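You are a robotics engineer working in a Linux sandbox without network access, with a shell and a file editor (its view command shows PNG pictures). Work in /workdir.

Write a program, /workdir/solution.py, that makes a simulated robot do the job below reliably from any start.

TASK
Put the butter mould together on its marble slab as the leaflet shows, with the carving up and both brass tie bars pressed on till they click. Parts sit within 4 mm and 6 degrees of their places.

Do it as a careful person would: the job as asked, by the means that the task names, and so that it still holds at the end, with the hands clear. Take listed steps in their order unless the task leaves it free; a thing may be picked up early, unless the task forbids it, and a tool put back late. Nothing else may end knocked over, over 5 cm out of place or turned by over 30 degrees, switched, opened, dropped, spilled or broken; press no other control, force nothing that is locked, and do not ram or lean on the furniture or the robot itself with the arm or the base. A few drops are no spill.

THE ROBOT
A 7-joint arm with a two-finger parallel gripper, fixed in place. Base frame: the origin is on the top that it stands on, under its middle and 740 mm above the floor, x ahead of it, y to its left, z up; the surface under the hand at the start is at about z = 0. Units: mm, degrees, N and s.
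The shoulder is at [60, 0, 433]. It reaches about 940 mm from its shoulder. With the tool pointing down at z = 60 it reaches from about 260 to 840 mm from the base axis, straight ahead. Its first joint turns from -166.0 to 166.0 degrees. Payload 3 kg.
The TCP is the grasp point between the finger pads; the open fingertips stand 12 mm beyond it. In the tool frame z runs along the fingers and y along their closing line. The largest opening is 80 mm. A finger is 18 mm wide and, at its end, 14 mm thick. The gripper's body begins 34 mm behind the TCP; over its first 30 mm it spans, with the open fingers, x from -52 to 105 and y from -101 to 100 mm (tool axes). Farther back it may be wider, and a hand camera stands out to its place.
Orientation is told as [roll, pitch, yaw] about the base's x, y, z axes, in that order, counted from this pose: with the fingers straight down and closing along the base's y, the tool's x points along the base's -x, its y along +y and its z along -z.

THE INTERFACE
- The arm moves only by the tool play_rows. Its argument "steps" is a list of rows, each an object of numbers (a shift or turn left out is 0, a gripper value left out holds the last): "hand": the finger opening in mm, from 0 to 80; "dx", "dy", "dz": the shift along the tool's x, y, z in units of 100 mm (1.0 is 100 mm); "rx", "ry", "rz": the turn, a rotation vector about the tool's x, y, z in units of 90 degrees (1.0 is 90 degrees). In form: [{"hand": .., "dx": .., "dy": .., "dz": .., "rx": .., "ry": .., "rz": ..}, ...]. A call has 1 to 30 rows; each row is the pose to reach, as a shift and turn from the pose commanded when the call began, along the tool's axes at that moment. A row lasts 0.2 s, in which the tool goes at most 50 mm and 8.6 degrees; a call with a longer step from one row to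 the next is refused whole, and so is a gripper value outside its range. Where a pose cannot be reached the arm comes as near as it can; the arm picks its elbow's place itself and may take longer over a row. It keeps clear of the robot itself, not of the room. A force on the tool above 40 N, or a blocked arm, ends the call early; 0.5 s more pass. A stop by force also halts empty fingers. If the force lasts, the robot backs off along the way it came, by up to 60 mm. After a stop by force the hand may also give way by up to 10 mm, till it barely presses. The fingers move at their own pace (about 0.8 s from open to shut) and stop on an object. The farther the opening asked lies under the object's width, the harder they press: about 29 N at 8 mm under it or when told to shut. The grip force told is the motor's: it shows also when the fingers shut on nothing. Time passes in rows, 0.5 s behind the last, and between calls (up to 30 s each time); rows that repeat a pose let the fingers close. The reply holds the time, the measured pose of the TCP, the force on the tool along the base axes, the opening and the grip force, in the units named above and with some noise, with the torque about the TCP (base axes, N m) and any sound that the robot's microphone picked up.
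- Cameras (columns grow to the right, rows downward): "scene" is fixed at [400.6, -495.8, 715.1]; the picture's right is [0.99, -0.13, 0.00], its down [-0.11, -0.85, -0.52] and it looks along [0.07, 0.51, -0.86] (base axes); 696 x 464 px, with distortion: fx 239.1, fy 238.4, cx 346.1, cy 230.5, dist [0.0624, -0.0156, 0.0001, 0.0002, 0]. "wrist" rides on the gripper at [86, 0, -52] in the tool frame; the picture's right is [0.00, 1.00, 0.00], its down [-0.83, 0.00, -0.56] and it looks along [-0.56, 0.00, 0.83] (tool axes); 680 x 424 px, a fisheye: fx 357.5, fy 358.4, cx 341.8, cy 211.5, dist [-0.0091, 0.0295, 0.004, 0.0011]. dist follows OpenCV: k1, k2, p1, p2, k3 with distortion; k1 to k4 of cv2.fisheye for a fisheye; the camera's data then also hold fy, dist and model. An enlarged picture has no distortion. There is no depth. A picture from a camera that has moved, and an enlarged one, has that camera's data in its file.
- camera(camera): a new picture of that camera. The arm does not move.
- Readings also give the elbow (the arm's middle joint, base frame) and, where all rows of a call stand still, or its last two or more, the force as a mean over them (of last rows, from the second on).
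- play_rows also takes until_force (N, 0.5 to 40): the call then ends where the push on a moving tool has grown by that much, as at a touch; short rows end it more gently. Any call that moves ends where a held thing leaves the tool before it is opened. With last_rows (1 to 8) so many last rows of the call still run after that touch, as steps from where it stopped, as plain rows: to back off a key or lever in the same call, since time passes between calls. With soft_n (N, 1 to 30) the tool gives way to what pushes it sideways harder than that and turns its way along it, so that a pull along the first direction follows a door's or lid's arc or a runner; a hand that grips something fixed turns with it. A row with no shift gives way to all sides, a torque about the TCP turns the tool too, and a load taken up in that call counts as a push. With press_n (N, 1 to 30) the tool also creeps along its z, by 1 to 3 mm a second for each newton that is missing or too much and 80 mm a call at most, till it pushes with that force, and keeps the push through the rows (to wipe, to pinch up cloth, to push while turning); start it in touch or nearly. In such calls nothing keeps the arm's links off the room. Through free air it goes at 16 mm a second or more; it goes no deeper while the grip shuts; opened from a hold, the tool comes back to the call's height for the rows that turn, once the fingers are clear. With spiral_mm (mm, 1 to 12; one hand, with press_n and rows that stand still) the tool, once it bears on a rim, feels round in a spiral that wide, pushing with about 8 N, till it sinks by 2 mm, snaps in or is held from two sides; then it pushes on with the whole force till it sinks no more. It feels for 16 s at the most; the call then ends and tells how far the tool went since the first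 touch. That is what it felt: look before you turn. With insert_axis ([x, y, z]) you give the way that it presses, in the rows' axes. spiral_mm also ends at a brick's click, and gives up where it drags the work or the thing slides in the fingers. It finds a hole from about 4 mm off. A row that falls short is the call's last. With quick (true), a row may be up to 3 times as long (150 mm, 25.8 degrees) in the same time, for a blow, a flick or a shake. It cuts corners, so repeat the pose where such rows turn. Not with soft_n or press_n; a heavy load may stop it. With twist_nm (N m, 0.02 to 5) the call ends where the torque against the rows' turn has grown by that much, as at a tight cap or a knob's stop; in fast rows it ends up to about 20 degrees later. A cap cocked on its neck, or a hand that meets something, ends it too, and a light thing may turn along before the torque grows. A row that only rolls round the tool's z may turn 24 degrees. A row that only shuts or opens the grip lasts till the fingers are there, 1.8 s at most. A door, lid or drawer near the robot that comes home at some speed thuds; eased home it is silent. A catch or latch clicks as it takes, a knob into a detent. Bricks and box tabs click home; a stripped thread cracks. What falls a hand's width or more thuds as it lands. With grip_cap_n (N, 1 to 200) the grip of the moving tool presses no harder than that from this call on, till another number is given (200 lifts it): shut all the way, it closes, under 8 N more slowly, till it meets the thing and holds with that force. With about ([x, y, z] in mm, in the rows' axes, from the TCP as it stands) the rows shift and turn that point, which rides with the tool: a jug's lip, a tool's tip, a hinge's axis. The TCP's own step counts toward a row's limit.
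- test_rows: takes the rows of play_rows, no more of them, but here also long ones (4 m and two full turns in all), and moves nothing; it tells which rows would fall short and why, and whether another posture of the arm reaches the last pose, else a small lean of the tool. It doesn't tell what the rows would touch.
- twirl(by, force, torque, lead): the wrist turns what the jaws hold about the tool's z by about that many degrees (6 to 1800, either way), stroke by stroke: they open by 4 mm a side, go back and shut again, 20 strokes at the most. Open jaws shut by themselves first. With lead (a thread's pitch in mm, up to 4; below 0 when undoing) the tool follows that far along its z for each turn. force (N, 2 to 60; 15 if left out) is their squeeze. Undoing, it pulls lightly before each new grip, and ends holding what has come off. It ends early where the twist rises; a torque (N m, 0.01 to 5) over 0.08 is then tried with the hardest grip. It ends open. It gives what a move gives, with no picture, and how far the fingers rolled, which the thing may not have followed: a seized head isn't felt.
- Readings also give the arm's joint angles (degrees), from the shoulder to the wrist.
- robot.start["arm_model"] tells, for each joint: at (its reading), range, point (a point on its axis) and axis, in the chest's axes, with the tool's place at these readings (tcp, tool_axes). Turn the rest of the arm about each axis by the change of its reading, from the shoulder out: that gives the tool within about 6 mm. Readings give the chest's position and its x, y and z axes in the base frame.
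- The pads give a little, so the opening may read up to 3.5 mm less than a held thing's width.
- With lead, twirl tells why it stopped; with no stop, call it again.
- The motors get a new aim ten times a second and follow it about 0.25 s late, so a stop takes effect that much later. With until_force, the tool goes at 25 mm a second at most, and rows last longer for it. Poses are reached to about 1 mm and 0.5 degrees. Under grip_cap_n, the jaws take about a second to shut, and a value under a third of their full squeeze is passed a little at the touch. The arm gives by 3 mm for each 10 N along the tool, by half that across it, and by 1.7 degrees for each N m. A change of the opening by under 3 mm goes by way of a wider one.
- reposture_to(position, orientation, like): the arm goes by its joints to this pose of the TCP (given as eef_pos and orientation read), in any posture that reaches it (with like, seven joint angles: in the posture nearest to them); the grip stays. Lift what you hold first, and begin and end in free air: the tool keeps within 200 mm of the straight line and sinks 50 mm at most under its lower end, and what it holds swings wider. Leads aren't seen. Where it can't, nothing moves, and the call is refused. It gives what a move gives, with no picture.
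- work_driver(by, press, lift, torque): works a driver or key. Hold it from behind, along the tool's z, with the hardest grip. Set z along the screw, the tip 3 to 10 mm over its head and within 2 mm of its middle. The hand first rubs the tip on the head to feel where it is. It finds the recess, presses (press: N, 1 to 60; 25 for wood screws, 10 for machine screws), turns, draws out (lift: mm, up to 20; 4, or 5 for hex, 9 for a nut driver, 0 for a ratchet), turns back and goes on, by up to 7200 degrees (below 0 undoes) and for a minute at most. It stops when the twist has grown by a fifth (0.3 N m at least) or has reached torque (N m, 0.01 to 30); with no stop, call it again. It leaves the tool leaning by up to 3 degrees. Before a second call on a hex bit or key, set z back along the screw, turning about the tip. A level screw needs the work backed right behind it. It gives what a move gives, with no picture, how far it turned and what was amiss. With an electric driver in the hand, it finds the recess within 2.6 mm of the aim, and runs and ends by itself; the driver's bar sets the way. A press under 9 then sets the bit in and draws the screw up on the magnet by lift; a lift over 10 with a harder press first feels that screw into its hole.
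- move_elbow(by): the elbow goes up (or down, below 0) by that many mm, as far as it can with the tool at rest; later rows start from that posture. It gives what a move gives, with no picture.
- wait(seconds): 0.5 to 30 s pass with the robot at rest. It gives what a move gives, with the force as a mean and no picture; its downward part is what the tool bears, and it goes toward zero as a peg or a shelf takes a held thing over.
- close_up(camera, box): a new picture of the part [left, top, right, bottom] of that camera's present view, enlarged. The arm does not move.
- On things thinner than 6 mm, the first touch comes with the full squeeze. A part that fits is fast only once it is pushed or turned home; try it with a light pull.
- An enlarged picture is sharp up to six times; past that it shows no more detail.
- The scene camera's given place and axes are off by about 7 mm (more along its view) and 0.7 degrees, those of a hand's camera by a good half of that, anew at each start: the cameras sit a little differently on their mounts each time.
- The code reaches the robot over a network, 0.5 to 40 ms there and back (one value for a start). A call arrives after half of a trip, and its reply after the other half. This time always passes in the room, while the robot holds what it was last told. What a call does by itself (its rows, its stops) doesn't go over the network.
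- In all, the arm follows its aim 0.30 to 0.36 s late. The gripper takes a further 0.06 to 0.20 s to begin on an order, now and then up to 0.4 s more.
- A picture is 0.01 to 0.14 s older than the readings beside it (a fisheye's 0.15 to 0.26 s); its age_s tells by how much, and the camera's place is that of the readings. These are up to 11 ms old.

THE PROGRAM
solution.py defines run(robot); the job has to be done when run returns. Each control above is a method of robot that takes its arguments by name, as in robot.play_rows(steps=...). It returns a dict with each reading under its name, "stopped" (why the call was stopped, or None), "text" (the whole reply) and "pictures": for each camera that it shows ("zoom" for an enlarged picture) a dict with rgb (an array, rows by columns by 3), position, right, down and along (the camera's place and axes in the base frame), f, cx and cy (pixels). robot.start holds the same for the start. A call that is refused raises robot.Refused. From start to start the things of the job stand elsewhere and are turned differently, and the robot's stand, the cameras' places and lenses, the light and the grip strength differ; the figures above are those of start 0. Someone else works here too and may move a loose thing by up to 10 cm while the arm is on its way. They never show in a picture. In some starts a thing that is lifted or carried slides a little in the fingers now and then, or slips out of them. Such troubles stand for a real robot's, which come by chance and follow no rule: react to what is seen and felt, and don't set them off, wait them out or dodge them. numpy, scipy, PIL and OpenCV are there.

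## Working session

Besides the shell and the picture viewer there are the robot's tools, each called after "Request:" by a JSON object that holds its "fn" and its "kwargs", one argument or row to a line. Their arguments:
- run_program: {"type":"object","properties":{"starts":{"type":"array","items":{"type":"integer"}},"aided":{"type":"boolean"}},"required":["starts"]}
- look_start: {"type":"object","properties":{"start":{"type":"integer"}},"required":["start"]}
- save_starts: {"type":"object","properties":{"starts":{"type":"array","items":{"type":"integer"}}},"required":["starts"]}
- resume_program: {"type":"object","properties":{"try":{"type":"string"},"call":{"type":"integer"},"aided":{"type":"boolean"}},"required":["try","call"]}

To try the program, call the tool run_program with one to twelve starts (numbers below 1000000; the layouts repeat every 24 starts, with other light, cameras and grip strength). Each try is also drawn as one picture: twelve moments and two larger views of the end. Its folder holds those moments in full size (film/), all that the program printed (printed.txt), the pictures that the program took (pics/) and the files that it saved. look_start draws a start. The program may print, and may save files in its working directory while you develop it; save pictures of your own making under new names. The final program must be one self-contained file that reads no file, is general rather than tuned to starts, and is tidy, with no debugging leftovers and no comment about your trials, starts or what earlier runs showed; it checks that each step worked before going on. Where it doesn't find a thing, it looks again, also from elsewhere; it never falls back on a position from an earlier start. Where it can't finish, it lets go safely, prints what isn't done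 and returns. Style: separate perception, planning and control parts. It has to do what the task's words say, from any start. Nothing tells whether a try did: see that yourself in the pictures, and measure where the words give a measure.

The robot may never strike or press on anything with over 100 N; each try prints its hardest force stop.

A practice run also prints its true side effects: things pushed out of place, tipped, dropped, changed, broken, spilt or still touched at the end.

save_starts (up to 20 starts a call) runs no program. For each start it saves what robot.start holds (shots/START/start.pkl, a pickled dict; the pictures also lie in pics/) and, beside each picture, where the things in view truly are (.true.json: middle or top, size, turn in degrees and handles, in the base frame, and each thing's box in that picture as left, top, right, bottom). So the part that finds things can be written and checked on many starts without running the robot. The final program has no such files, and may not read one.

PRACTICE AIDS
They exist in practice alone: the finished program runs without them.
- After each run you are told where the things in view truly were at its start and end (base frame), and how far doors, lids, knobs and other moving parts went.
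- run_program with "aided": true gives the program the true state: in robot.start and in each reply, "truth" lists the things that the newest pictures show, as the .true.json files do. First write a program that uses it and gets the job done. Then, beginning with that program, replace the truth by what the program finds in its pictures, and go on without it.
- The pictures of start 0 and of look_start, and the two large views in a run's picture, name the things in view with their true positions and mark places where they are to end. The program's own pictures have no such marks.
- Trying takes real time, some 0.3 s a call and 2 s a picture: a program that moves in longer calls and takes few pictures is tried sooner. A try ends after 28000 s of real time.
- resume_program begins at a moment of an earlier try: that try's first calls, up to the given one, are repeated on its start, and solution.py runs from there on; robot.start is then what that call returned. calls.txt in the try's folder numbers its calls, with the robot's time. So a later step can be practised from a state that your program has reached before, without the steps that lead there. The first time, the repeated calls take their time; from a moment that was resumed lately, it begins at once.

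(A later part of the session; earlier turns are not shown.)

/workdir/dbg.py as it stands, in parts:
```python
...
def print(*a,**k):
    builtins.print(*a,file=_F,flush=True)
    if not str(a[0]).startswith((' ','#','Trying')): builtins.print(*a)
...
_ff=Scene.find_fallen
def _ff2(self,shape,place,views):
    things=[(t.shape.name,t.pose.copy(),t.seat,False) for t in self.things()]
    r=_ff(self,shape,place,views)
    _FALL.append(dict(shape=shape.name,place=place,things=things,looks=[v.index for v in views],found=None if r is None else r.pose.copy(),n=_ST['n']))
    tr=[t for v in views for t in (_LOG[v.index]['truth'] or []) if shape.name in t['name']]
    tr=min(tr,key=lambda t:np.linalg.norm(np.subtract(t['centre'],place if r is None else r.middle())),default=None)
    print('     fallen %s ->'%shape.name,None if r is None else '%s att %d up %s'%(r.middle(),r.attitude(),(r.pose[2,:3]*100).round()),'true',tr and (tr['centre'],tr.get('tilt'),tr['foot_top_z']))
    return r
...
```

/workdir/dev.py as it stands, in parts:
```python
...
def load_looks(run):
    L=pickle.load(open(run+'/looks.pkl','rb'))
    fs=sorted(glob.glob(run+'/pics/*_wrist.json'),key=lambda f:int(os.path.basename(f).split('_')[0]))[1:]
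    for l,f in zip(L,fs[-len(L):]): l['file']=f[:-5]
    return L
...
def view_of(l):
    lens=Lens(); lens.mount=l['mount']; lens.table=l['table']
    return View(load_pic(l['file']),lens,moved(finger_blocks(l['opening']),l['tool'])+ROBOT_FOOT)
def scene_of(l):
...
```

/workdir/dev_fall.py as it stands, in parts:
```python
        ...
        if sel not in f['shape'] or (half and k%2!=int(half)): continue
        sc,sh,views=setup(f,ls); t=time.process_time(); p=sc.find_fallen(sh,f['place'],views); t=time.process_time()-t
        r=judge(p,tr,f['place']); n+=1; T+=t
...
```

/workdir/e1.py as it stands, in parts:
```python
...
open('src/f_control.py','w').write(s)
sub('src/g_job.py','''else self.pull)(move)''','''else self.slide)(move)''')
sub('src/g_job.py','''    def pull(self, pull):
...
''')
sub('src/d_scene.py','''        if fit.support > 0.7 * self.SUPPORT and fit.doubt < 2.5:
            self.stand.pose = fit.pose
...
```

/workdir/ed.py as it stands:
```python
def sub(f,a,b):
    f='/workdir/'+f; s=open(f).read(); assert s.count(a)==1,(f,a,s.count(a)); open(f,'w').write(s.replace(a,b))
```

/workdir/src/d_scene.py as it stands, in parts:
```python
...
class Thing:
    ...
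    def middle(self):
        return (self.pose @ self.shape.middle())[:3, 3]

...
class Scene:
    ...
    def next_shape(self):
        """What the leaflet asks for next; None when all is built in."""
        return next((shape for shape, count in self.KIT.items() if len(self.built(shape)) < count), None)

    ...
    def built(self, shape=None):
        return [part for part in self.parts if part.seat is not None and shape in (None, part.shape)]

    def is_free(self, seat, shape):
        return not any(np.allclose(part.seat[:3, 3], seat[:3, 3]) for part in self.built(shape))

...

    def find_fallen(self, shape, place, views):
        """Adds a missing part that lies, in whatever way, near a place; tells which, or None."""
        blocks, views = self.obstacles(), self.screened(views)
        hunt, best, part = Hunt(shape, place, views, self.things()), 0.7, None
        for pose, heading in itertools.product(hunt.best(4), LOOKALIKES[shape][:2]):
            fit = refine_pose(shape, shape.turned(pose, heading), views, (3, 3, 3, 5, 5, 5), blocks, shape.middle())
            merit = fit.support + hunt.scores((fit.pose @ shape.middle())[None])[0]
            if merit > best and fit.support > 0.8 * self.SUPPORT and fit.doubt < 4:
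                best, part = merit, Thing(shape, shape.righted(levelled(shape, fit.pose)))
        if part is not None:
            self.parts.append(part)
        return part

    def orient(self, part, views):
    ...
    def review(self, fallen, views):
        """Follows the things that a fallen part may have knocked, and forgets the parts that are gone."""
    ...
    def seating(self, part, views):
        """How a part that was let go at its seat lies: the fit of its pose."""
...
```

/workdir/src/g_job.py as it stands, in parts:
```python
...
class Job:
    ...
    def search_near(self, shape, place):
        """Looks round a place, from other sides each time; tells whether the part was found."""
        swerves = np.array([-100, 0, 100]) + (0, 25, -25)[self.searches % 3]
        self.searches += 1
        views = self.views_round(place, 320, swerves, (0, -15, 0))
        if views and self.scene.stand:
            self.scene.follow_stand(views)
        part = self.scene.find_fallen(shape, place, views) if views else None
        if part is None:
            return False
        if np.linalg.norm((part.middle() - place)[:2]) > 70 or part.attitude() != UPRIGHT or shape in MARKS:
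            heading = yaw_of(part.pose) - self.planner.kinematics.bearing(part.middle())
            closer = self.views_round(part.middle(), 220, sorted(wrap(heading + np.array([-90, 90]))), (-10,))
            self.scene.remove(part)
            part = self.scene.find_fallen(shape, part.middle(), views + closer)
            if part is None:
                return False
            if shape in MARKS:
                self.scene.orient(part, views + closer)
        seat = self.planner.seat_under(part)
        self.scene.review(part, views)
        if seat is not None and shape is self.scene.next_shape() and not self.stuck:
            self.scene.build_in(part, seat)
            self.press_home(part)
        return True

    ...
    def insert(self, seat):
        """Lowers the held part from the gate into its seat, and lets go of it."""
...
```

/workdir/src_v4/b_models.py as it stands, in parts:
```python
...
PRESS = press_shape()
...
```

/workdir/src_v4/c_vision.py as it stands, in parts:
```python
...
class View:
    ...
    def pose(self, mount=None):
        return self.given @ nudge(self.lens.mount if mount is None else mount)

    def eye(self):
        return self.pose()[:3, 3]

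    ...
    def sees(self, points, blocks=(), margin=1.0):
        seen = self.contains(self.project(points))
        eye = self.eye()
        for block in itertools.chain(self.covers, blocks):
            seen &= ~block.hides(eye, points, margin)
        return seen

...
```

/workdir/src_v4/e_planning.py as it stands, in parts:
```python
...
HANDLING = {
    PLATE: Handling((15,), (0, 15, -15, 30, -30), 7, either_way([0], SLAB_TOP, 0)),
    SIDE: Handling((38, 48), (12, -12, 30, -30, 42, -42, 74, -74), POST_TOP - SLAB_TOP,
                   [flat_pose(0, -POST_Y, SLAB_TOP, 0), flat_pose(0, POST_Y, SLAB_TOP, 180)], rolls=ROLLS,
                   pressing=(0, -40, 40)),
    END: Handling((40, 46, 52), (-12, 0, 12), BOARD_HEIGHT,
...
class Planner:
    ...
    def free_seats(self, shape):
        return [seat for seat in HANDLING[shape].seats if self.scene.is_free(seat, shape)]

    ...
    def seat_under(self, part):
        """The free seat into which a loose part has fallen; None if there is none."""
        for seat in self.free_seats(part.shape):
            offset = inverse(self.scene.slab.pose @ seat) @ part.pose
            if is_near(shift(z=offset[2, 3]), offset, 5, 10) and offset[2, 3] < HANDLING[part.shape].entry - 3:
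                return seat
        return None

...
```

```bash
cd /workdir && cat > /tmp/e.py <<'EOF'
from ed import sub
d='src/d_scene.py'; g='src/g_job.py'
sub(d,'''    def find_fallen(self, shape, place, views):
        """Adds a missing part that lies, in whatever way, near a place; tells which, or None."""
''','''    def find_fallen(self, shape, place, views, seats):
        """Adds a missing part that lies in whatever way near a place, or in a seat; tells which, or None."""
''')
sub(d,'''        if part is not None:
            self.parts.append(part)
        return part
''','''        if part is None:
            fits = [self.seating(Thing(shape, self.slab.pose @ seat, seat), views) for seat in seats]
            fit = max((fit for fit in fits if fit.count > 100), key=lambda fit: fit.support, default=None)
            if fit is None or fit.support < self.SUPPORT:
                return None
            part = Thing(shape, fit.pose)
        self.parts.append(part)
        return part
''')
sub(g,"        part = self.scene.find_fallen(shape, place, views) if views else None\n","        seats = self.planner.free_seats(shape) if shape is self.scene.next_shape() else []\n        part = self.scene.find_fallen(shape, place, views, seats) if views else None\n")
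sub(g,"part.middle(), views + closer)\n            if part is None","part.middle(), views + closer, seats)\n            if part is None")
sub('dbg.py',"def _ff2(self,shape,place,views):","def _ff2(self,shape,place,views,seats):")
sub('dbg.py',"r=_ff(self,shape,place,views)","r=_ff(self,shape,place,views,seats)")
sub('dev_fall.py',"sc.find_fallen(sh,f['place'],views)","sc.find_fallen(sh,f['place'],views,[s for s in HANDLING[sh].seats if sc.is_free(s,sh)] if sh is sc.next_shape() else [])")
EOF
python3 /tmp/e.py; export OMP_NUM_THREADS=1 OPENBLAS_NUM_THREADS=1; cat > /tmp/t.py <<'EOF'
import sys; sys.path.insert(0,'/workdir')
from dev import *
out=[]
for run in sorted(glob.glob('runs/02[34]*')):
    for l in load_looks(run):
        if 'file' not in l: continue
        sc,h=scene_of(l)
        if h is None and len(sc.built())>=5 and not sc.built(PRESS) and '024_start29' not in run:
            seat=HANDLING[PRESS].seats[0]; v=view_of(l)
            if v.sees(sc.slab.middle()[None])[0] and np.linalg.norm(v.eye()-sc.slab.middle())<450:
                f=sc.seating(Thing(PRESS,sc.slab.pose@seat,seat),[v]); out.append((round(float(f.support),2),f.count))
print(len(out),sorted(out)[::-1][:25])
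EOF
python3 /tmp/t.py; python3 t7.py runs/024_start38 440 525
```

```text
132 [(0.95, 5), (0.69, 152), (0.69, 132), (0.6, 99), (0.57, 141), (0.56, 83), (0.56, 74), (0.55, 83), (0.55, 81), (0.54, 83), (0.54, 83), (0.54, 80), (0.53, 74), (0.52, 141), (0.51, 125), (0.51, 123), (0.51, 109), (0.51, 83), (0.5, 83), (0.5, 82), (0.48, 104), (0.48, 83), (0.48, 60), (0.47, 104), (0.47, 86)]
441 ['g', 'insert'] [412.8 -65.  122.7]
446 ['sight', 'look_from'] [ 610.8 -200.8  128. ]
457 ['line_up', 'look_at_held'] [ 441.4 -181.7  151.6]
461 ['line_up', 'look_at_held'] [ 441.8 -181.1  122.8]
476 ['line_up', 'look_at_held'] [ 440.2 -181.2  152.7]
485 ['line_up', 'look_at_held'] [ 442.1 -181.2  113.9]
492 ['line_up', 'look_at_held'] [ 442.1 -180.8  115.2]
501 ['line_up', 'look_at_held'] [ 441.6 -181.1  117.7]
520 ['put_aside', 'look_at_held'] [553.9 -64.1 119.8]
```

View /workdir/v/a.png

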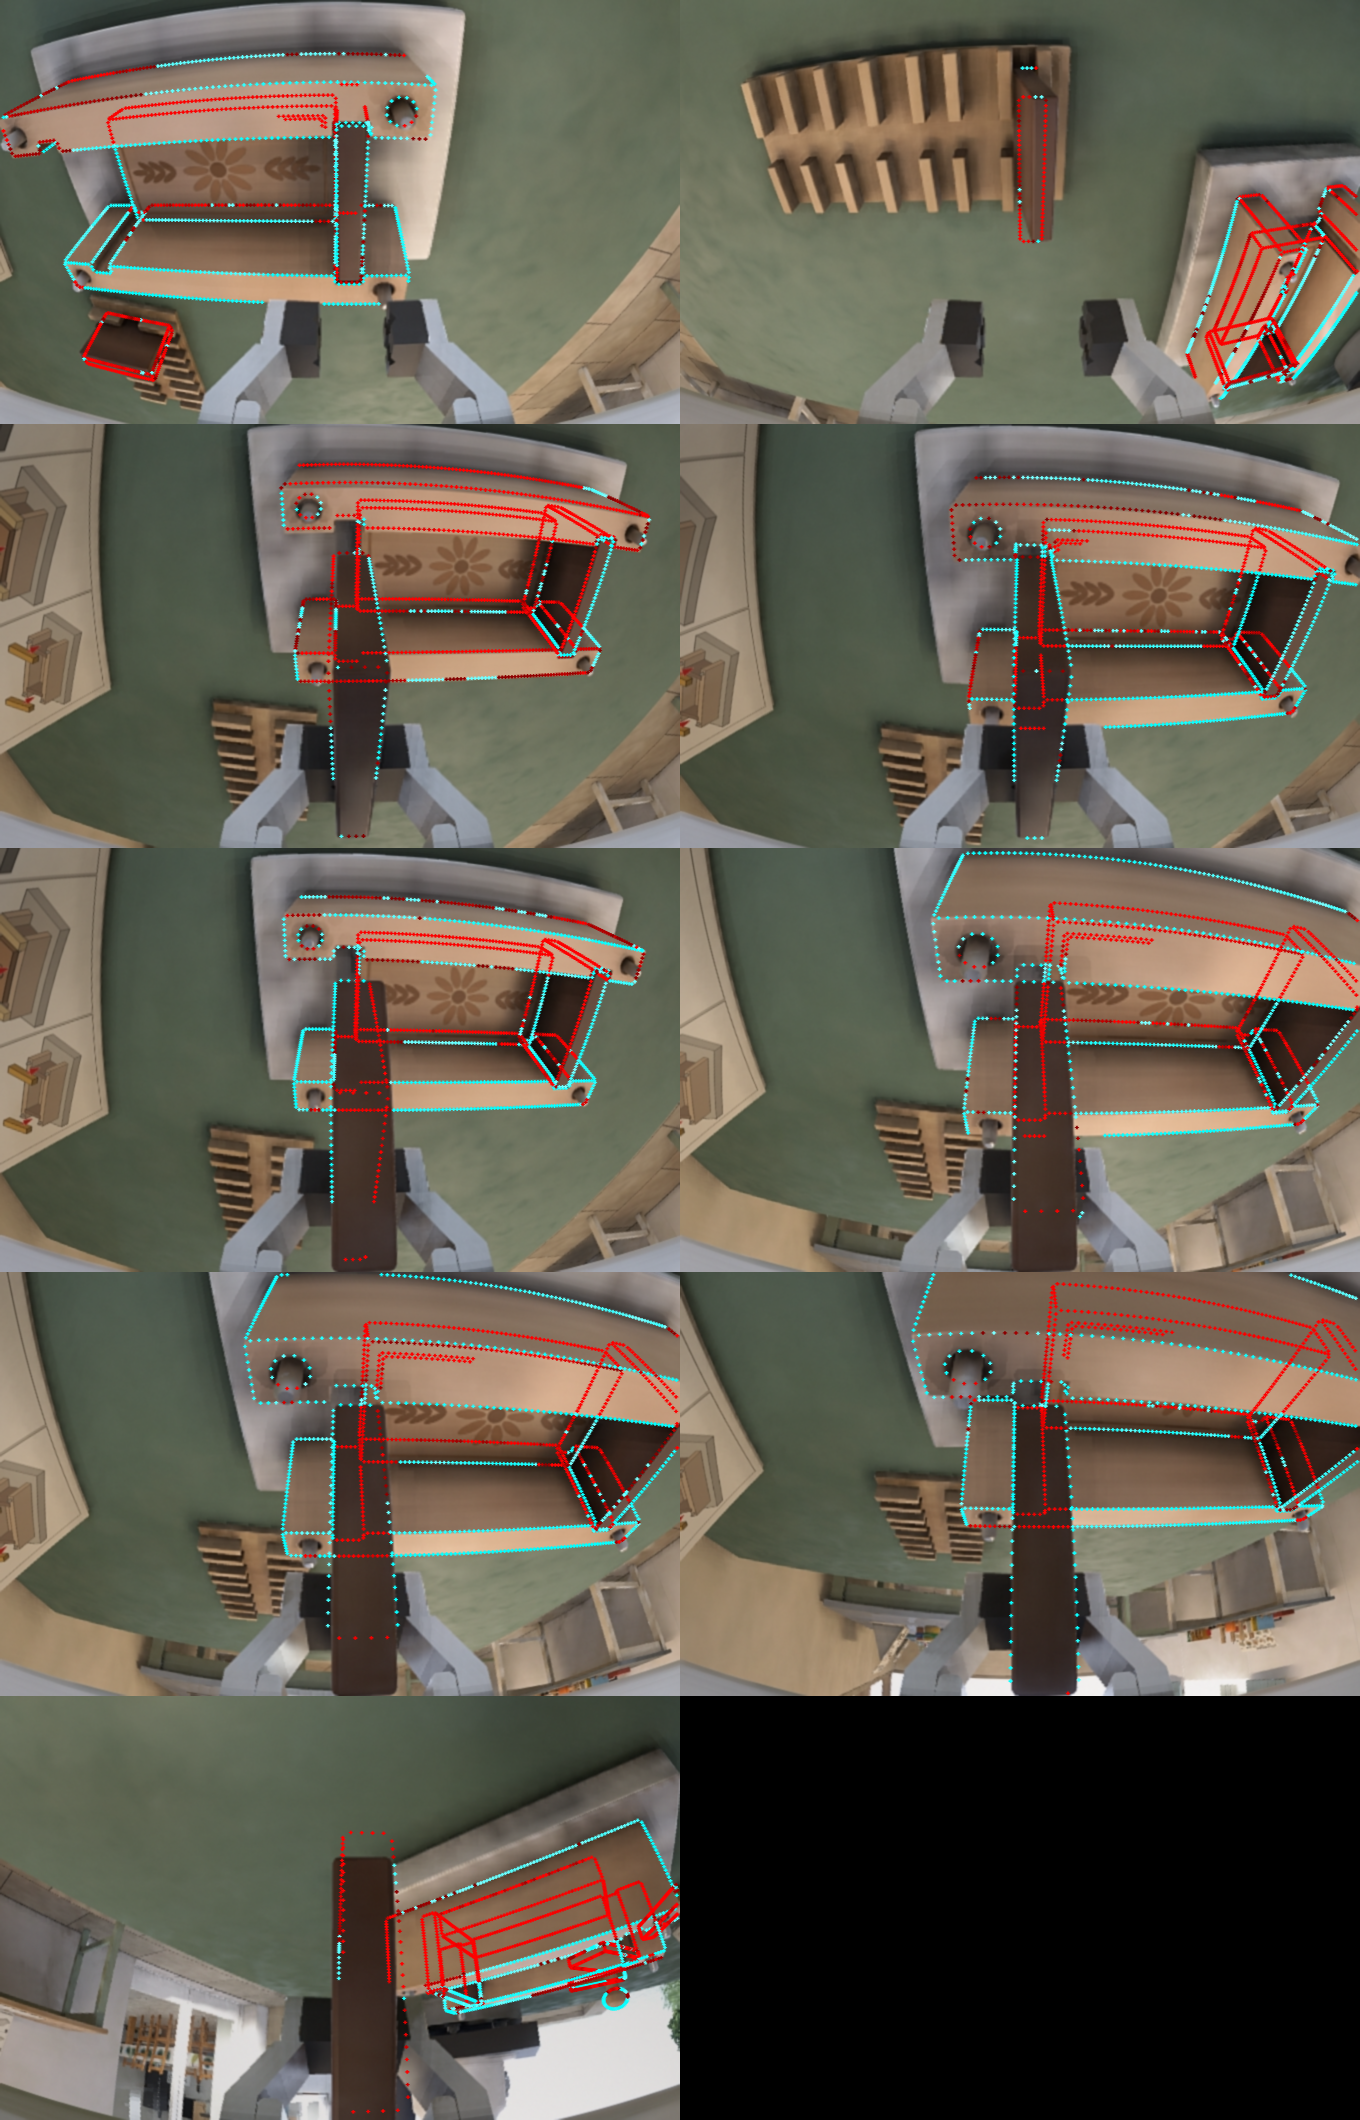

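```bash
cd /workdir && cat > /tmp/e.py <<'EOF'
from ed import sub
g='src/g_job.py'
sub(g,"if shape is self.scene.next_shape() else []\n","if shape is self.scene.next_shape() and not self.stuck else []\n")
sub(g,'''        seat = self.planner.seat_under(part)
        self.scene.review(part, views)
        if seat is not None and shape is self.scene.next_shape() and not self.stuck:
''','''        seat = self.planner.seat_under(part) if seats else None
        self.scene.review(part, views)
        if seat is not None:
''')
sub('dbg.py',">950",">1150")
EOF
python3 /tmp/e.py; ./build.sh dbg.py drop.py
```

```text
2751 solution.py
```

Request:
{"fn": "run_program", "kwargs": {
  "starts": [58,62,63,65,68,69,70,71,50,51],
  "aided": true
}}

```text
start 58: the program ran to its end; ended at 2387 s after 1150 calls; force stops 0; side effects: none; picture: runs/028_start58/film.png
truly, at the start (base frame, mm): marble slab middle [224.0, 322.0, 43.0], turned -170.0 degrees; carved plate middle [195.0, 87.0, 8.0], turned -72.0 degrees; grooved side board middle [373.0, 370.0, 26.0], turned -90.0 degrees; dark end board middle [263.0, 502.0, 32.0], turned -85.0 degrees; grooved side board middle [221.0, 702.0, 26.0], turned 157.0 degrees; dark end board middle [267.0, 458.0, 32.0], turned -85.0 degrees; butter press middle [362.0, 158.0, 37.0], turned -86.0 degrees; brass tie bar middle [324.0, 15.0, 8.0], turned 75.0 degrees; brass tie bar middle [269.0, -120.0, 8.0], turned -46.0 degrees; board stand middle [260.0, 530.0, 9.0], turned -85.0 degrees
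truly, at the end (base frame, mm): marble slab middle [224.0, 322.0, 43.0], turned -170.0 degrees; carved plate middle [224.0, 322.0, 32.0], turned 10.0 degrees; grooved side board middle [216.0, 360.0, 50.0], turned -170.0 degrees; dark end board middle [263.0, 502.0, 32.0], turned -85.0 degrees; grooved side board middle [231.0, 283.0, 50.0], turned 10.0 degrees; dark end board middle [282.0, 332.0, 50.0], turned -169.0 degrees; butter press middle [362.0, 158.0, 37.0], turned -86.0 degrees; brass tie bar middle [370.0, -112.0, 8.0], turned 0.0 degrees; brass tie bar middle [269.0, -120.0, 8.0], turned -46.0 degrees; board stand middle [260.0, 530.0, 9.0], turned -85.0 degrees
No end board was found so far.
No end board was found so far.
No end board was found so far.
No end board was found so far.
No end board was found so far.
No end board was found so far.
No end board was found so far.
ABORT too many calls
END calls 1151 t 2386.5 cpu 446

start 62: the program ran to its end; ended at 1708 s after 678 calls; force stops 0; side effects: none; picture: runs/028_start62/film.png
truly, at the start (base frame, mm): marble slab middle [416.0, -126.0, 43.0], turned -76.0 degrees; carved plate middle [196.0, -47.0, 8.0], turned 179.0 degrees; grooved side board middle [755.0, -196.0, 32.0], turned 97.0 degrees; dark end board middle [656.0, -209.0, 32.0], turned -173.0 degrees; grooved side board middle [851.0, -155.0, 26.0], turned 93.0 degrees; dark end board middle [612.0, -215.0, 32.0], turned -173.0 degrees; butter press middle [146.0, -241.0, 37.0], turned -139.0 degrees; brass tie bar middle [275.0, -285.0, 8.0], turned 80.0 degrees; brass tie bar middle [31.0, -247.0, 8.0], turned -7.0 degrees; butter mould leaflet middle [387.0, -443.0, 133.0], turned 175.0 degrees
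truly, at the end (base frame, mm): marble slab middle [416.0, -126.0, 43.0], turned -76.0 degrees; carved plate middle [416.0, -127.0, 32.0], turned -76.0 degrees; grooved side board middle [378.0, -135.0, 50.0], turned 104.0 degrees; dark end board middle [655.0, -84.0, 5.0], turned -140.0 degrees; grooved side board middle [454.0, -117.0, 50.0], turned 104.0 degrees; dark end board middle [612.0, -214.0, 32.0], turned -173.0 degrees; butter press middle [146.0, -241.0, 37.0], turned -139.0 degrees; brass tie bar middle [275.0, -285.0, 8.0], turned 80.0 degrees; brass tie bar middle [31.0, -247.0, 8.0], turned -7.0 degrees; butter mould leaflet middle [387.0, -443.0, 133.0], turned 175.0 degrees; board stand middle [684.0, -205.0, 9.0], turned -173.0 degrees
Not done: 2 end board not in place; 2 tie bar not in place; 1 butter press not in place; the last check
END calls 678 t 1708.3 cpu 840

start 63: the program ran to its end; ended at 903 s after 537 calls; force stops 0; side effects: none; picture: runs/028_start63/film.png
truly, at the start (base frame, mm): marble slab middle [576.0, 201.0, 43.0], turned -134.0 degrees; carved plate middle [363.0, 175.0, 8.0], turned -129.0 degrees; grooved side board middle [471.0, 387.0, 26.0], turned 1.0 degrees; dark end board middle [803.0, 294.0, 32.0], turned -132.0 degrees; grooved side board middle [684.0, 462.0, 26.0], turned 89.0 degrees; dark end board middle [774.0, 261.0, 32.0], turned -132.0 degrees; butter press middle [528.0, -118.0, 37.0], turned 130.0 degrees; brass tie bar middle [431.0, 20.0, 8.0], turned 131.0 degrees; brass tie bar middle [282.0, -45.0, 8.0], turned -100.0 degrees; butter mould leaflet middle [804.0, 10.0, 133.0], turned -140.0 degrees
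truly, at the end (base frame, mm): marble slab middle [576.0, 201.0, 43.0], turned -134.0 degrees; carved plate middle [577.0, 201.0, 32.0], turned -134.0 degrees; grooved side board middle [605.0, 174.0, 50.0], turned 46.0 degrees; dark end board middle [619.0, 244.0, 50.0], turned -134.0 degrees; grooved side board middle [549.0, 228.0, 50.0], turned -134.0 degrees; dark end board middle [535.0, 158.0, 50.0], turned 46.0 degrees; butter press middle [578.0, 201.0, 77.0], turned -134.0 degrees; brass tie bar middle [524.0, 148.0, 84.0], turned -134.0 degrees; brass tie bar middle [629.0, 255.0, 84.0], turned 46.0 degrees; butter mould leaflet middle [804.0, 10.0, 133.0], turned -140.0 degrees; board stand middle [821.0, 314.0, 9.0], turned -132.0 degrees
The butter mould is put together.
END calls 537 t 903.2 cpu 95

start 65: the program ran to its end; ended at 1451 s after 777 calls; force stops 0; side effects: none; picture: runs/028_start65/film.png
truly, at the start (base frame, mm): marble slab middle [314.0, 356.0, 43.0], turned 88.0 degrees; carved plate middle [249.0, 164.0, 8.0], turned -102.0 degrees; grooved side board middle [123.0, 740.0, 26.0], turned 168.0 degrees; dark end board middle [308.0, 585.0, 32.0], turned -94.0 degrees; grooved side board middle [154.0, 522.0, 26.0], turned -100.0 degrees; dark end board middle [305.0, 541.0, 32.0], turned -94.0 degrees; butter press middle [480.0, 90.0, 37.0], turned -59.0 degrees; brass tie bar middle [328.0, 168.0, 8.0], turned -174.0 degrees; brass tie bar middle [264.0, -94.0, 8.0], turned 87.0 degrees; board stand middle [310.0, 613.0, 9.0], turned -94.0 degrees
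truly, at the end (base frame, mm): marble slab middle [314.0, 356.0, 43.0], turned 88.0 degrees; carved plate middle [314.0, 356.0, 32.0], turned -92.0 degrees; grooved side board middle [353.0, 354.0, 50.0], turned 88.0 degrees; dark end board middle [312.0, 296.0, 50.0], turned -93.0 degrees; grooved side board middle [275.0, 358.0, 50.0], turned -92.0 degrees; dark end board middle [317.0, 416.0, 50.0], turned -92.0 degrees; butter press middle [314.0, 357.0, 77.0], turned 89.0 degrees; brass tie bar middle [311.0, 281.0, 84.0], turned 88.0 degrees; brass tie bar middle [316.0, 431.0, 84.0], turned -92.0 degrees; butter mould leaflet middle [516.0, 447.0, 133.0], turned -86.0 degrees; board stand middle [310.0, 614.0, 9.0], turned -94.0 degrees
The butter mould is put together.
END calls 777 t 1450.9 cpu 246

start 68: the program ran to its end; ended at 1754 s after 934 calls; force stops 0; side effects: none; picture: runs/028_start68/film.png
truly, at the start (base frame, mm): marble slab middle [310.0, 43.0, 43.0], turned 135.0 degrees; carved plate middle [206.0, -138.0, 8.0], turned -97.0 degrees; grooved side board middle [448.0, 297.0, 32.0], turned 171.0 degrees; dark end board middle [432.0, 198.0, 32.0], turned -99.0 degrees; grooved side board middle [740.0, 228.0, 26.0], turned -6.0 degrees; dark end board middle [425.0, 155.0, 32.0], turned -99.0 degrees; butter press middle [83.0, -416.0, 37.0], turned -108.0 degrees; brass tie bar middle [241.0, -339.0, 8.0], turned -113.0 degrees; brass tie bar middle [100.0, -218.0, 8.0], turned -152.0 degrees; butter mould leaflet middle [502.0, -219.0, 133.0], turned -125.0 degrees
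truly, at the end (base frame, mm): marble slab middle [310.0, 43.0, 43.0], turned 135.0 degrees; carved plate middle [310.0, 43.0, 32.0], turned -45.0 degrees; grooved side board middle [338.0, 70.0, 50.0], turned 135.0 degrees; dark end board middle [267.0, 84.0, 50.0], turned -45.0 degrees; grooved side board middle [282.0, 14.0, 50.0], turned -45.0 degrees; dark end board middle [352.0, -1.0, 50.0], turned -46.0 degrees; butter press middle [309.0, 42.0, 77.0], turned -45.0 degrees; brass tie bar middle [363.0, -11.0, 84.0], turned -45.0 degrees; brass tie bar middle [257.0, 96.0, 84.0], turned -45.0 degrees; board stand middle [436.0, 222.0, 9.0], turned -99.0 degrees; butter mould leaflet middle [502.0, -220.0, 133.0], turned -125.0 degrees
The butter mould is put together.
END calls 934 t 1753.9 cpu 216

start 69: the program ran to its end; ended at 1755 s after 887 calls; force stops 0; side effects: none; picture: runs/028_start69/film.png
truly, at the start (base frame, mm): marble slab middle [202.0, 417.0, 43.0], turned -165.0 degrees; carved plate middle [222.0, 241.0, 8.0], turned -102.0 degrees; grooved side board middle [238.0, 819.0, 32.0], turned -160.0 degrees; dark end board middle [272.0, 725.0, 32.0], turned -70.0 degrees; grooved side board middle [269.0, 601.0, 26.0], turned 167.0 degrees; dark end board middle [287.0, 684.0, 32.0], turned -70.0 degrees; butter press middle [327.0, 225.0, 37.0], turned 89.0 degrees; brass tie bar middle [182.0, 116.0, 8.0], turned 117.0 degrees; brass tie bar middle [298.0, -23.0, 8.0], turned 52.0 degrees; board stand middle [263.0, 751.0, 9.0], turned -70.0 degrees
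truly, at the end (base frame, mm): marble slab middle [202.0, 417.0, 43.0], turned -165.0 degrees; carved plate middle [202.0, 417.0, 32.0], turned 15.0 degrees; grooved side board middle [191.0, 454.0, 50.0], turned 15.0 degrees; dark end board middle [144.0, 401.0, 50.0], turned -164.0 degrees; grooved side board middle [213.0, 379.0, 50.0], turned 15.0 degrees; dark end board middle [260.0, 431.0, 50.0], turned -164.0 degrees; butter press middle [203.0, 418.0, 77.0], turned -165.0 degrees; brass tie bar middle [275.0, 436.0, 84.0], turned -164.0 degrees; brass tie bar middle [130.0, 397.0, 84.0], turned -165.0 degrees; butter mould leaflet middle [509.0, 446.0, 133.0], turned -94.0 degrees; board stand middle [263.0, 751.0, 9.0], turned -70.0 degrees
The butter mould is put together.
END calls 887 t 1755.0 cpu 316

start 70: the program ran to its end; ended at 804 s after 425 calls; force stops 0; side effects: none; picture: runs/028_start70/film.png
truly, at the start (base frame, mm): marble slab middle [461.0, 103.0, 43.0], turned -134.0 degrees; carved plate middle [265.0, -26.0, 8.0], turned -134.0 degrees; grooved side board middle [814.0, 360.0, 26.0], turned 73.0 degrees; dark end board middle [628.0, 214.0, 32.0], turned -136.0 degrees; grooved side board middle [663.0, 247.0, 32.0], turned 134.0 degrees; dark end board middle [597.0, 183.0, 32.0], turned -136.0 degrees; butter press middle [328.0, -118.0, 37.0], turned -130.0 degrees; brass tie bar middle [199.0, -181.0, 8.0], turned 167.0 degrees; brass tie bar middle [177.0, -264.0, 8.0], turned -142.0 degrees; butter mould leaflet middle [624.0, -153.0, 133.0], turned -149.0 degrees
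truly, at the end (base frame, mm): marble slab middle [394.0, 130.0, 43.0], turned -134.0 degrees; carved plate middle [346.0, 241.0, 8.0], turned -122.0 degrees; grooved side board middle [814.0, 360.0, 26.0], turned 73.0 degrees; dark end board middle [628.0, 214.0, 32.0], turned -136.0 degrees; grooved side board middle [663.0, 247.0, 32.0], turned 134.0 degrees; dark end board middle [597.0, 183.0, 32.0], turned -136.0 degrees; butter press middle [328.0, -118.0, 37.0], turned -130.0 degrees; brass tie bar middle [199.0, -181.0, 8.0], turned 167.0 degrees; brass tie bar middle [177.0, -264.0, 8.0], turned -142.0 degrees; butter mould leaflet middle [624.0, -153.0, 133.0], turned -149.0 degrees; board stand middle [648.0, 233.0, 9.0], turned -136.0 degrees
Not done: 1 carved plate not in place; 2 side board not in place; 2 end board not in place; 2 tie bar not in place; 1 butter press not in place; the last check
END calls 425 t 804.1 cpu 208

start 71: the program ran to its end; ended at 1660 s after 883 calls; force stops 0; side effects: none; picture: runs/028_start71/film.png
truly, at the start (base frame, mm): marble slab middle [240.0, 477.0, 43.0], turned -97.0 degrees; carved plate middle [126.0, 278.0, 8.0], turned -80.0 degrees; grooved side board middle [361.0, 606.0, 26.0], turned 91.0 degrees; dark end board middle [230.0, 715.0, 32.0], turned -103.0 degrees; grooved side board middle [241.0, 762.0, 32.0], turned 167.0 degrees; dark end board middle [221.0, 672.0, 32.0], turned -103.0 degrees; butter press middle [318.0, 261.0, 37.0], turned -94.0 degrees; brass tie bar middle [357.0, 96.0, 8.0], turned -2.0 degrees; brass tie bar middle [271.0, 25.0, 8.0], turned 87.0 degrees
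truly, at the end (base frame, mm): marble slab middle [241.0, 477.0, 43.0], turned -97.0 degrees; carved plate middle [240.0, 476.0, 32.0], turned 83.0 degrees; grooved side board middle [280.0, 472.0, 50.0], turned 83.0 degrees; dark end board middle [234.0, 417.0, 50.0], turned -96.0 degrees; grooved side board middle [202.0, 481.0, 50.0], turned -97.0 degrees; dark end board middle [249.0, 536.0, 50.0], turned -96.0 degrees; butter press middle [241.0, 476.0, 77.0], turned -97.0 degrees; brass tie bar middle [231.0, 402.0, 84.0], turned -98.0 degrees; brass tie bar middle [250.0, 551.0, 84.0], turned 83.0 degrees; butter mould leaflet middle [528.0, 425.0, 133.0], turned -81.0 degrees; board stand middle [236.0, 741.0, 9.0], turned -103.0 degrees
The butter mould is put together.
END calls 883 t 1660.1 cpu 189

start 50: the program ran to its end; ended at 1784 s after 718 calls; force stops 0; side effects: none; picture: runs/028_start50/film.png
truly, at the start (base frame, mm): marble slab middle [242.0, 528.0, 43.0], turned -177.0 degrees; carved plate middle [135.0, 333.0, 8.0], turned -76.0 degrees; grooved side board middle [175.0, 815.0, 32.0], turned -178.0 degrees; dark end board middle [178.0, 715.0, 32.0], turned -88.0 degrees; grooved side board middle [177.0, 763.0, 32.0], turned -178.0 degrees; dark end board middle [180.0, 671.0, 32.0], turned -88.0 degrees; butter press middle [365.0, 210.0, 37.0], turned 167.0 degrees; brass tie bar middle [359.0, 339.0, 8.0], turned -108.0 degrees; brass tie bar middle [297.0, 103.0, 8.0], turned 119.0 degrees; butter mould leaflet middle [534.0, 486.0, 133.0], turned -87.0 degrees
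truly, at the end (base frame, mm): marble slab middle [242.0, 528.0, 43.0], turned -177.0 degrees; carved plate middle [242.0, 528.0, 32.0], turned 3.0 degrees; grooved side board middle [240.0, 567.0, 50.0], turned -177.0 degrees; dark end board middle [11.0, 688.0, 5.0], turned -101.0 degrees; grooved side board middle [243.0, 489.0, 50.0], turned 3.0 degrees; dark end board middle [178.0, 677.0, 32.0], turned -89.0 degrees; butter press middle [365.0, 210.0, 37.0], turned 167.0 degrees; brass tie bar middle [359.0, 339.0, 8.0], turned -108.0 degrees; brass tie bar middle [297.0, 103.0, 8.0], turned 119.0 degrees; butter mould leaflet middle [534.0, 486.0, 133.0], turned -87.0 degrees; board stand middle [177.0, 752.0, 9.0], turned -89.0 degrees
Not done: 2 end board not in place; 2 tie bar not in place; 1 butter press not in place; the last check
END calls 718 t 1783.8 cpu 853

start 51: the program ran to its end; ended at 1247 s after 733 calls; force stops 0; side effects: none; picture: runs/028_start51/film.png
truly, at the start (base frame, mm): marble slab middle [407.0, 249.0, 43.0], turned -2.0 degrees; carved plate middle [596.0, 167.0, 8.0], turned -11.0 degrees; grooved side board middle [351.0, 373.0, 26.0], turned -168.0 degrees; dark end board middle [203.0, 280.0, 32.0], turned 0.0 degrees; grooved side board middle [29.0, 329.0, 26.0], turned -99.0 degrees; dark end board middle [247.0, 280.0, 32.0], turned 0.0 degrees; butter press middle [639.0, 327.0, 37.0], turned 15.0 degrees; brass tie bar middle [785.0, 317.0, 8.0], turned 158.0 degrees; brass tie bar middle [866.0, 83.0, 8.0], turned 60.0 degrees; butter mould leaflet middle [374.0, 535.0, 133.0], turned 1.0 degrees; board stand middle [175.0, 280.0, 9.0], turned 0.0 degrees
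truly, at the end (base frame, mm): marble slab middle [395.0, 224.0, 43.0], turned -4.0 degrees; carved plate middle [396.0, 224.0, 32.0], turned -4.0 degrees; grooved side board middle [393.0, 185.0, 50.0], turned -4.0 degrees; dark end board middle [336.0, 227.0, 50.0], turned -4.0 degrees; grooved side board middle [398.0, 263.0, 50.0], turned -4.0 degrees; dark end board middle [455.0, 219.0, 50.0], turned -4.0 degrees; butter press middle [395.0, 223.0, 77.0], turned -4.0 degrees; brass tie bar middle [320.0, 229.0, 84.0], turned 176.0 degrees; brass tie bar middle [470.0, 220.0, 84.0], turned 177.0 degrees; board stand middle [175.0, 280.0, 9.0], turned 0.0 degrees; butter mould leaflet middle [374.0, 535.0, 133.0], turned 1.0 degrees
The butter mould is put together.
END calls 733 t 1247.3 cpu 286
```

```bash
cd /workdir && ls && wc -l src/*.py && ls runs | tail -15 && cat tr.sh lg.sh build.sh
```

```text
build.sh
cal.pkl
colstat.py
dbg.py
dev.py
dev_col.py
dev_det.py
dev_dims.py
dev_dims2.py
dev_fall.py
dev_fit0.py
dev_fit1.py
dev_held.py
dev_holes.py
dev_init.py
dev_looks.py
dev_maps.py
dev_maps2.py
dev_marks.py
dev_plan.py
dev_press.py
dev_press2.py
dev_probe.py
dev_reach.py
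dev_reg.py
dev_right.py
dev_route.py
dev_seat.py
dev_touch.py
dev_truth.py
dev_why.py
drop.py
e1.py
ed.py
exp1.py
explore_survey.py
kin0.py
lg.sh
lib0.py
mont.py
phys1.py
pics
probe1.py
probe2.py
runs
shots
showsurvey.py
solution.py
src
src_v1
src_v2
src_v3
src_v4
start0
summ.py
t1.py
t10.py
t11.py
t12.py
t13.py
t2.py
t3.py
t4.py
t5.py
t6.py
t7.py
t8.py
t9.py
tr.sh
v
   164 src/a_geometry.py
   189 src/b_models.py
   328 src/c_vision.py
   192 src/ca_fallen.py
   478 src/d_scene.py
   627 src/e_planning.py
   321 src/f_control.py
   299 src/g_job.py
  2598 total
024_start43
024_start44
025_start34
026_start34
027_start34
028_start50
028_start51
028_start58
028_start62
028_start63
028_start65
028_start68
028_start69
028_start70
028_start71
#!/bin/bash
# tr.sh runs : troubles only
for r in "$@"; do echo "== $r"; ./lg.sh $r | grep "Trying\|FORCED\|fallen\|put_down\|press_home\|slide(\|No \|blocked\|above 40\|While\|find_mould\|orient\|meet the\|REFUSED\|check_parts" | awk '{k=$0; if (index($0,"fallen")) {sub(/.*true/,"",k)} else if (index($0,"orient")) {k="o" int(NR/8)} else {gsub(/^ *#[0-9]+ (t[0-9]+)?/,"",k); k=substr(k,1,45)}; c[k]++; if (c[k]<=(index($0,"Trying")?3:1)) print}' | cut -c1-${W:-140} | head -${N:-30}; done
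#!/bin/bash
# lg.sh run from to : condensed log between call numbers
grep -v "lower ->\|posture \|scene:" runs/$1/log.txt | awk -v a=${2:-0} -v b=${3:-99999} '{ if (match($0,/^ *#[0-9]+/)) { n=substr($0,RSTART,RLENGTH); gsub(/[ #]/,"",n); n+=0 } if (n>=a && n<=b) print }' | sed 's/the commanded pose is now the measured one//; s/out of reach, approached as far as the arm can: row [0-9]*//; s/  */ /g' | cut -c1-${W:-200}
#!/bin/bash
# build.sh [extra dev files]
cd /workdir; LC_ALL=C; export LC_ALL
cat $(ls src/*.py | sort) "$@" > solution.py && (cd /tmp && python3 -c "import sys; sys.path.insert(0,'/workdir'); import solution") && wc -l solution.py
```

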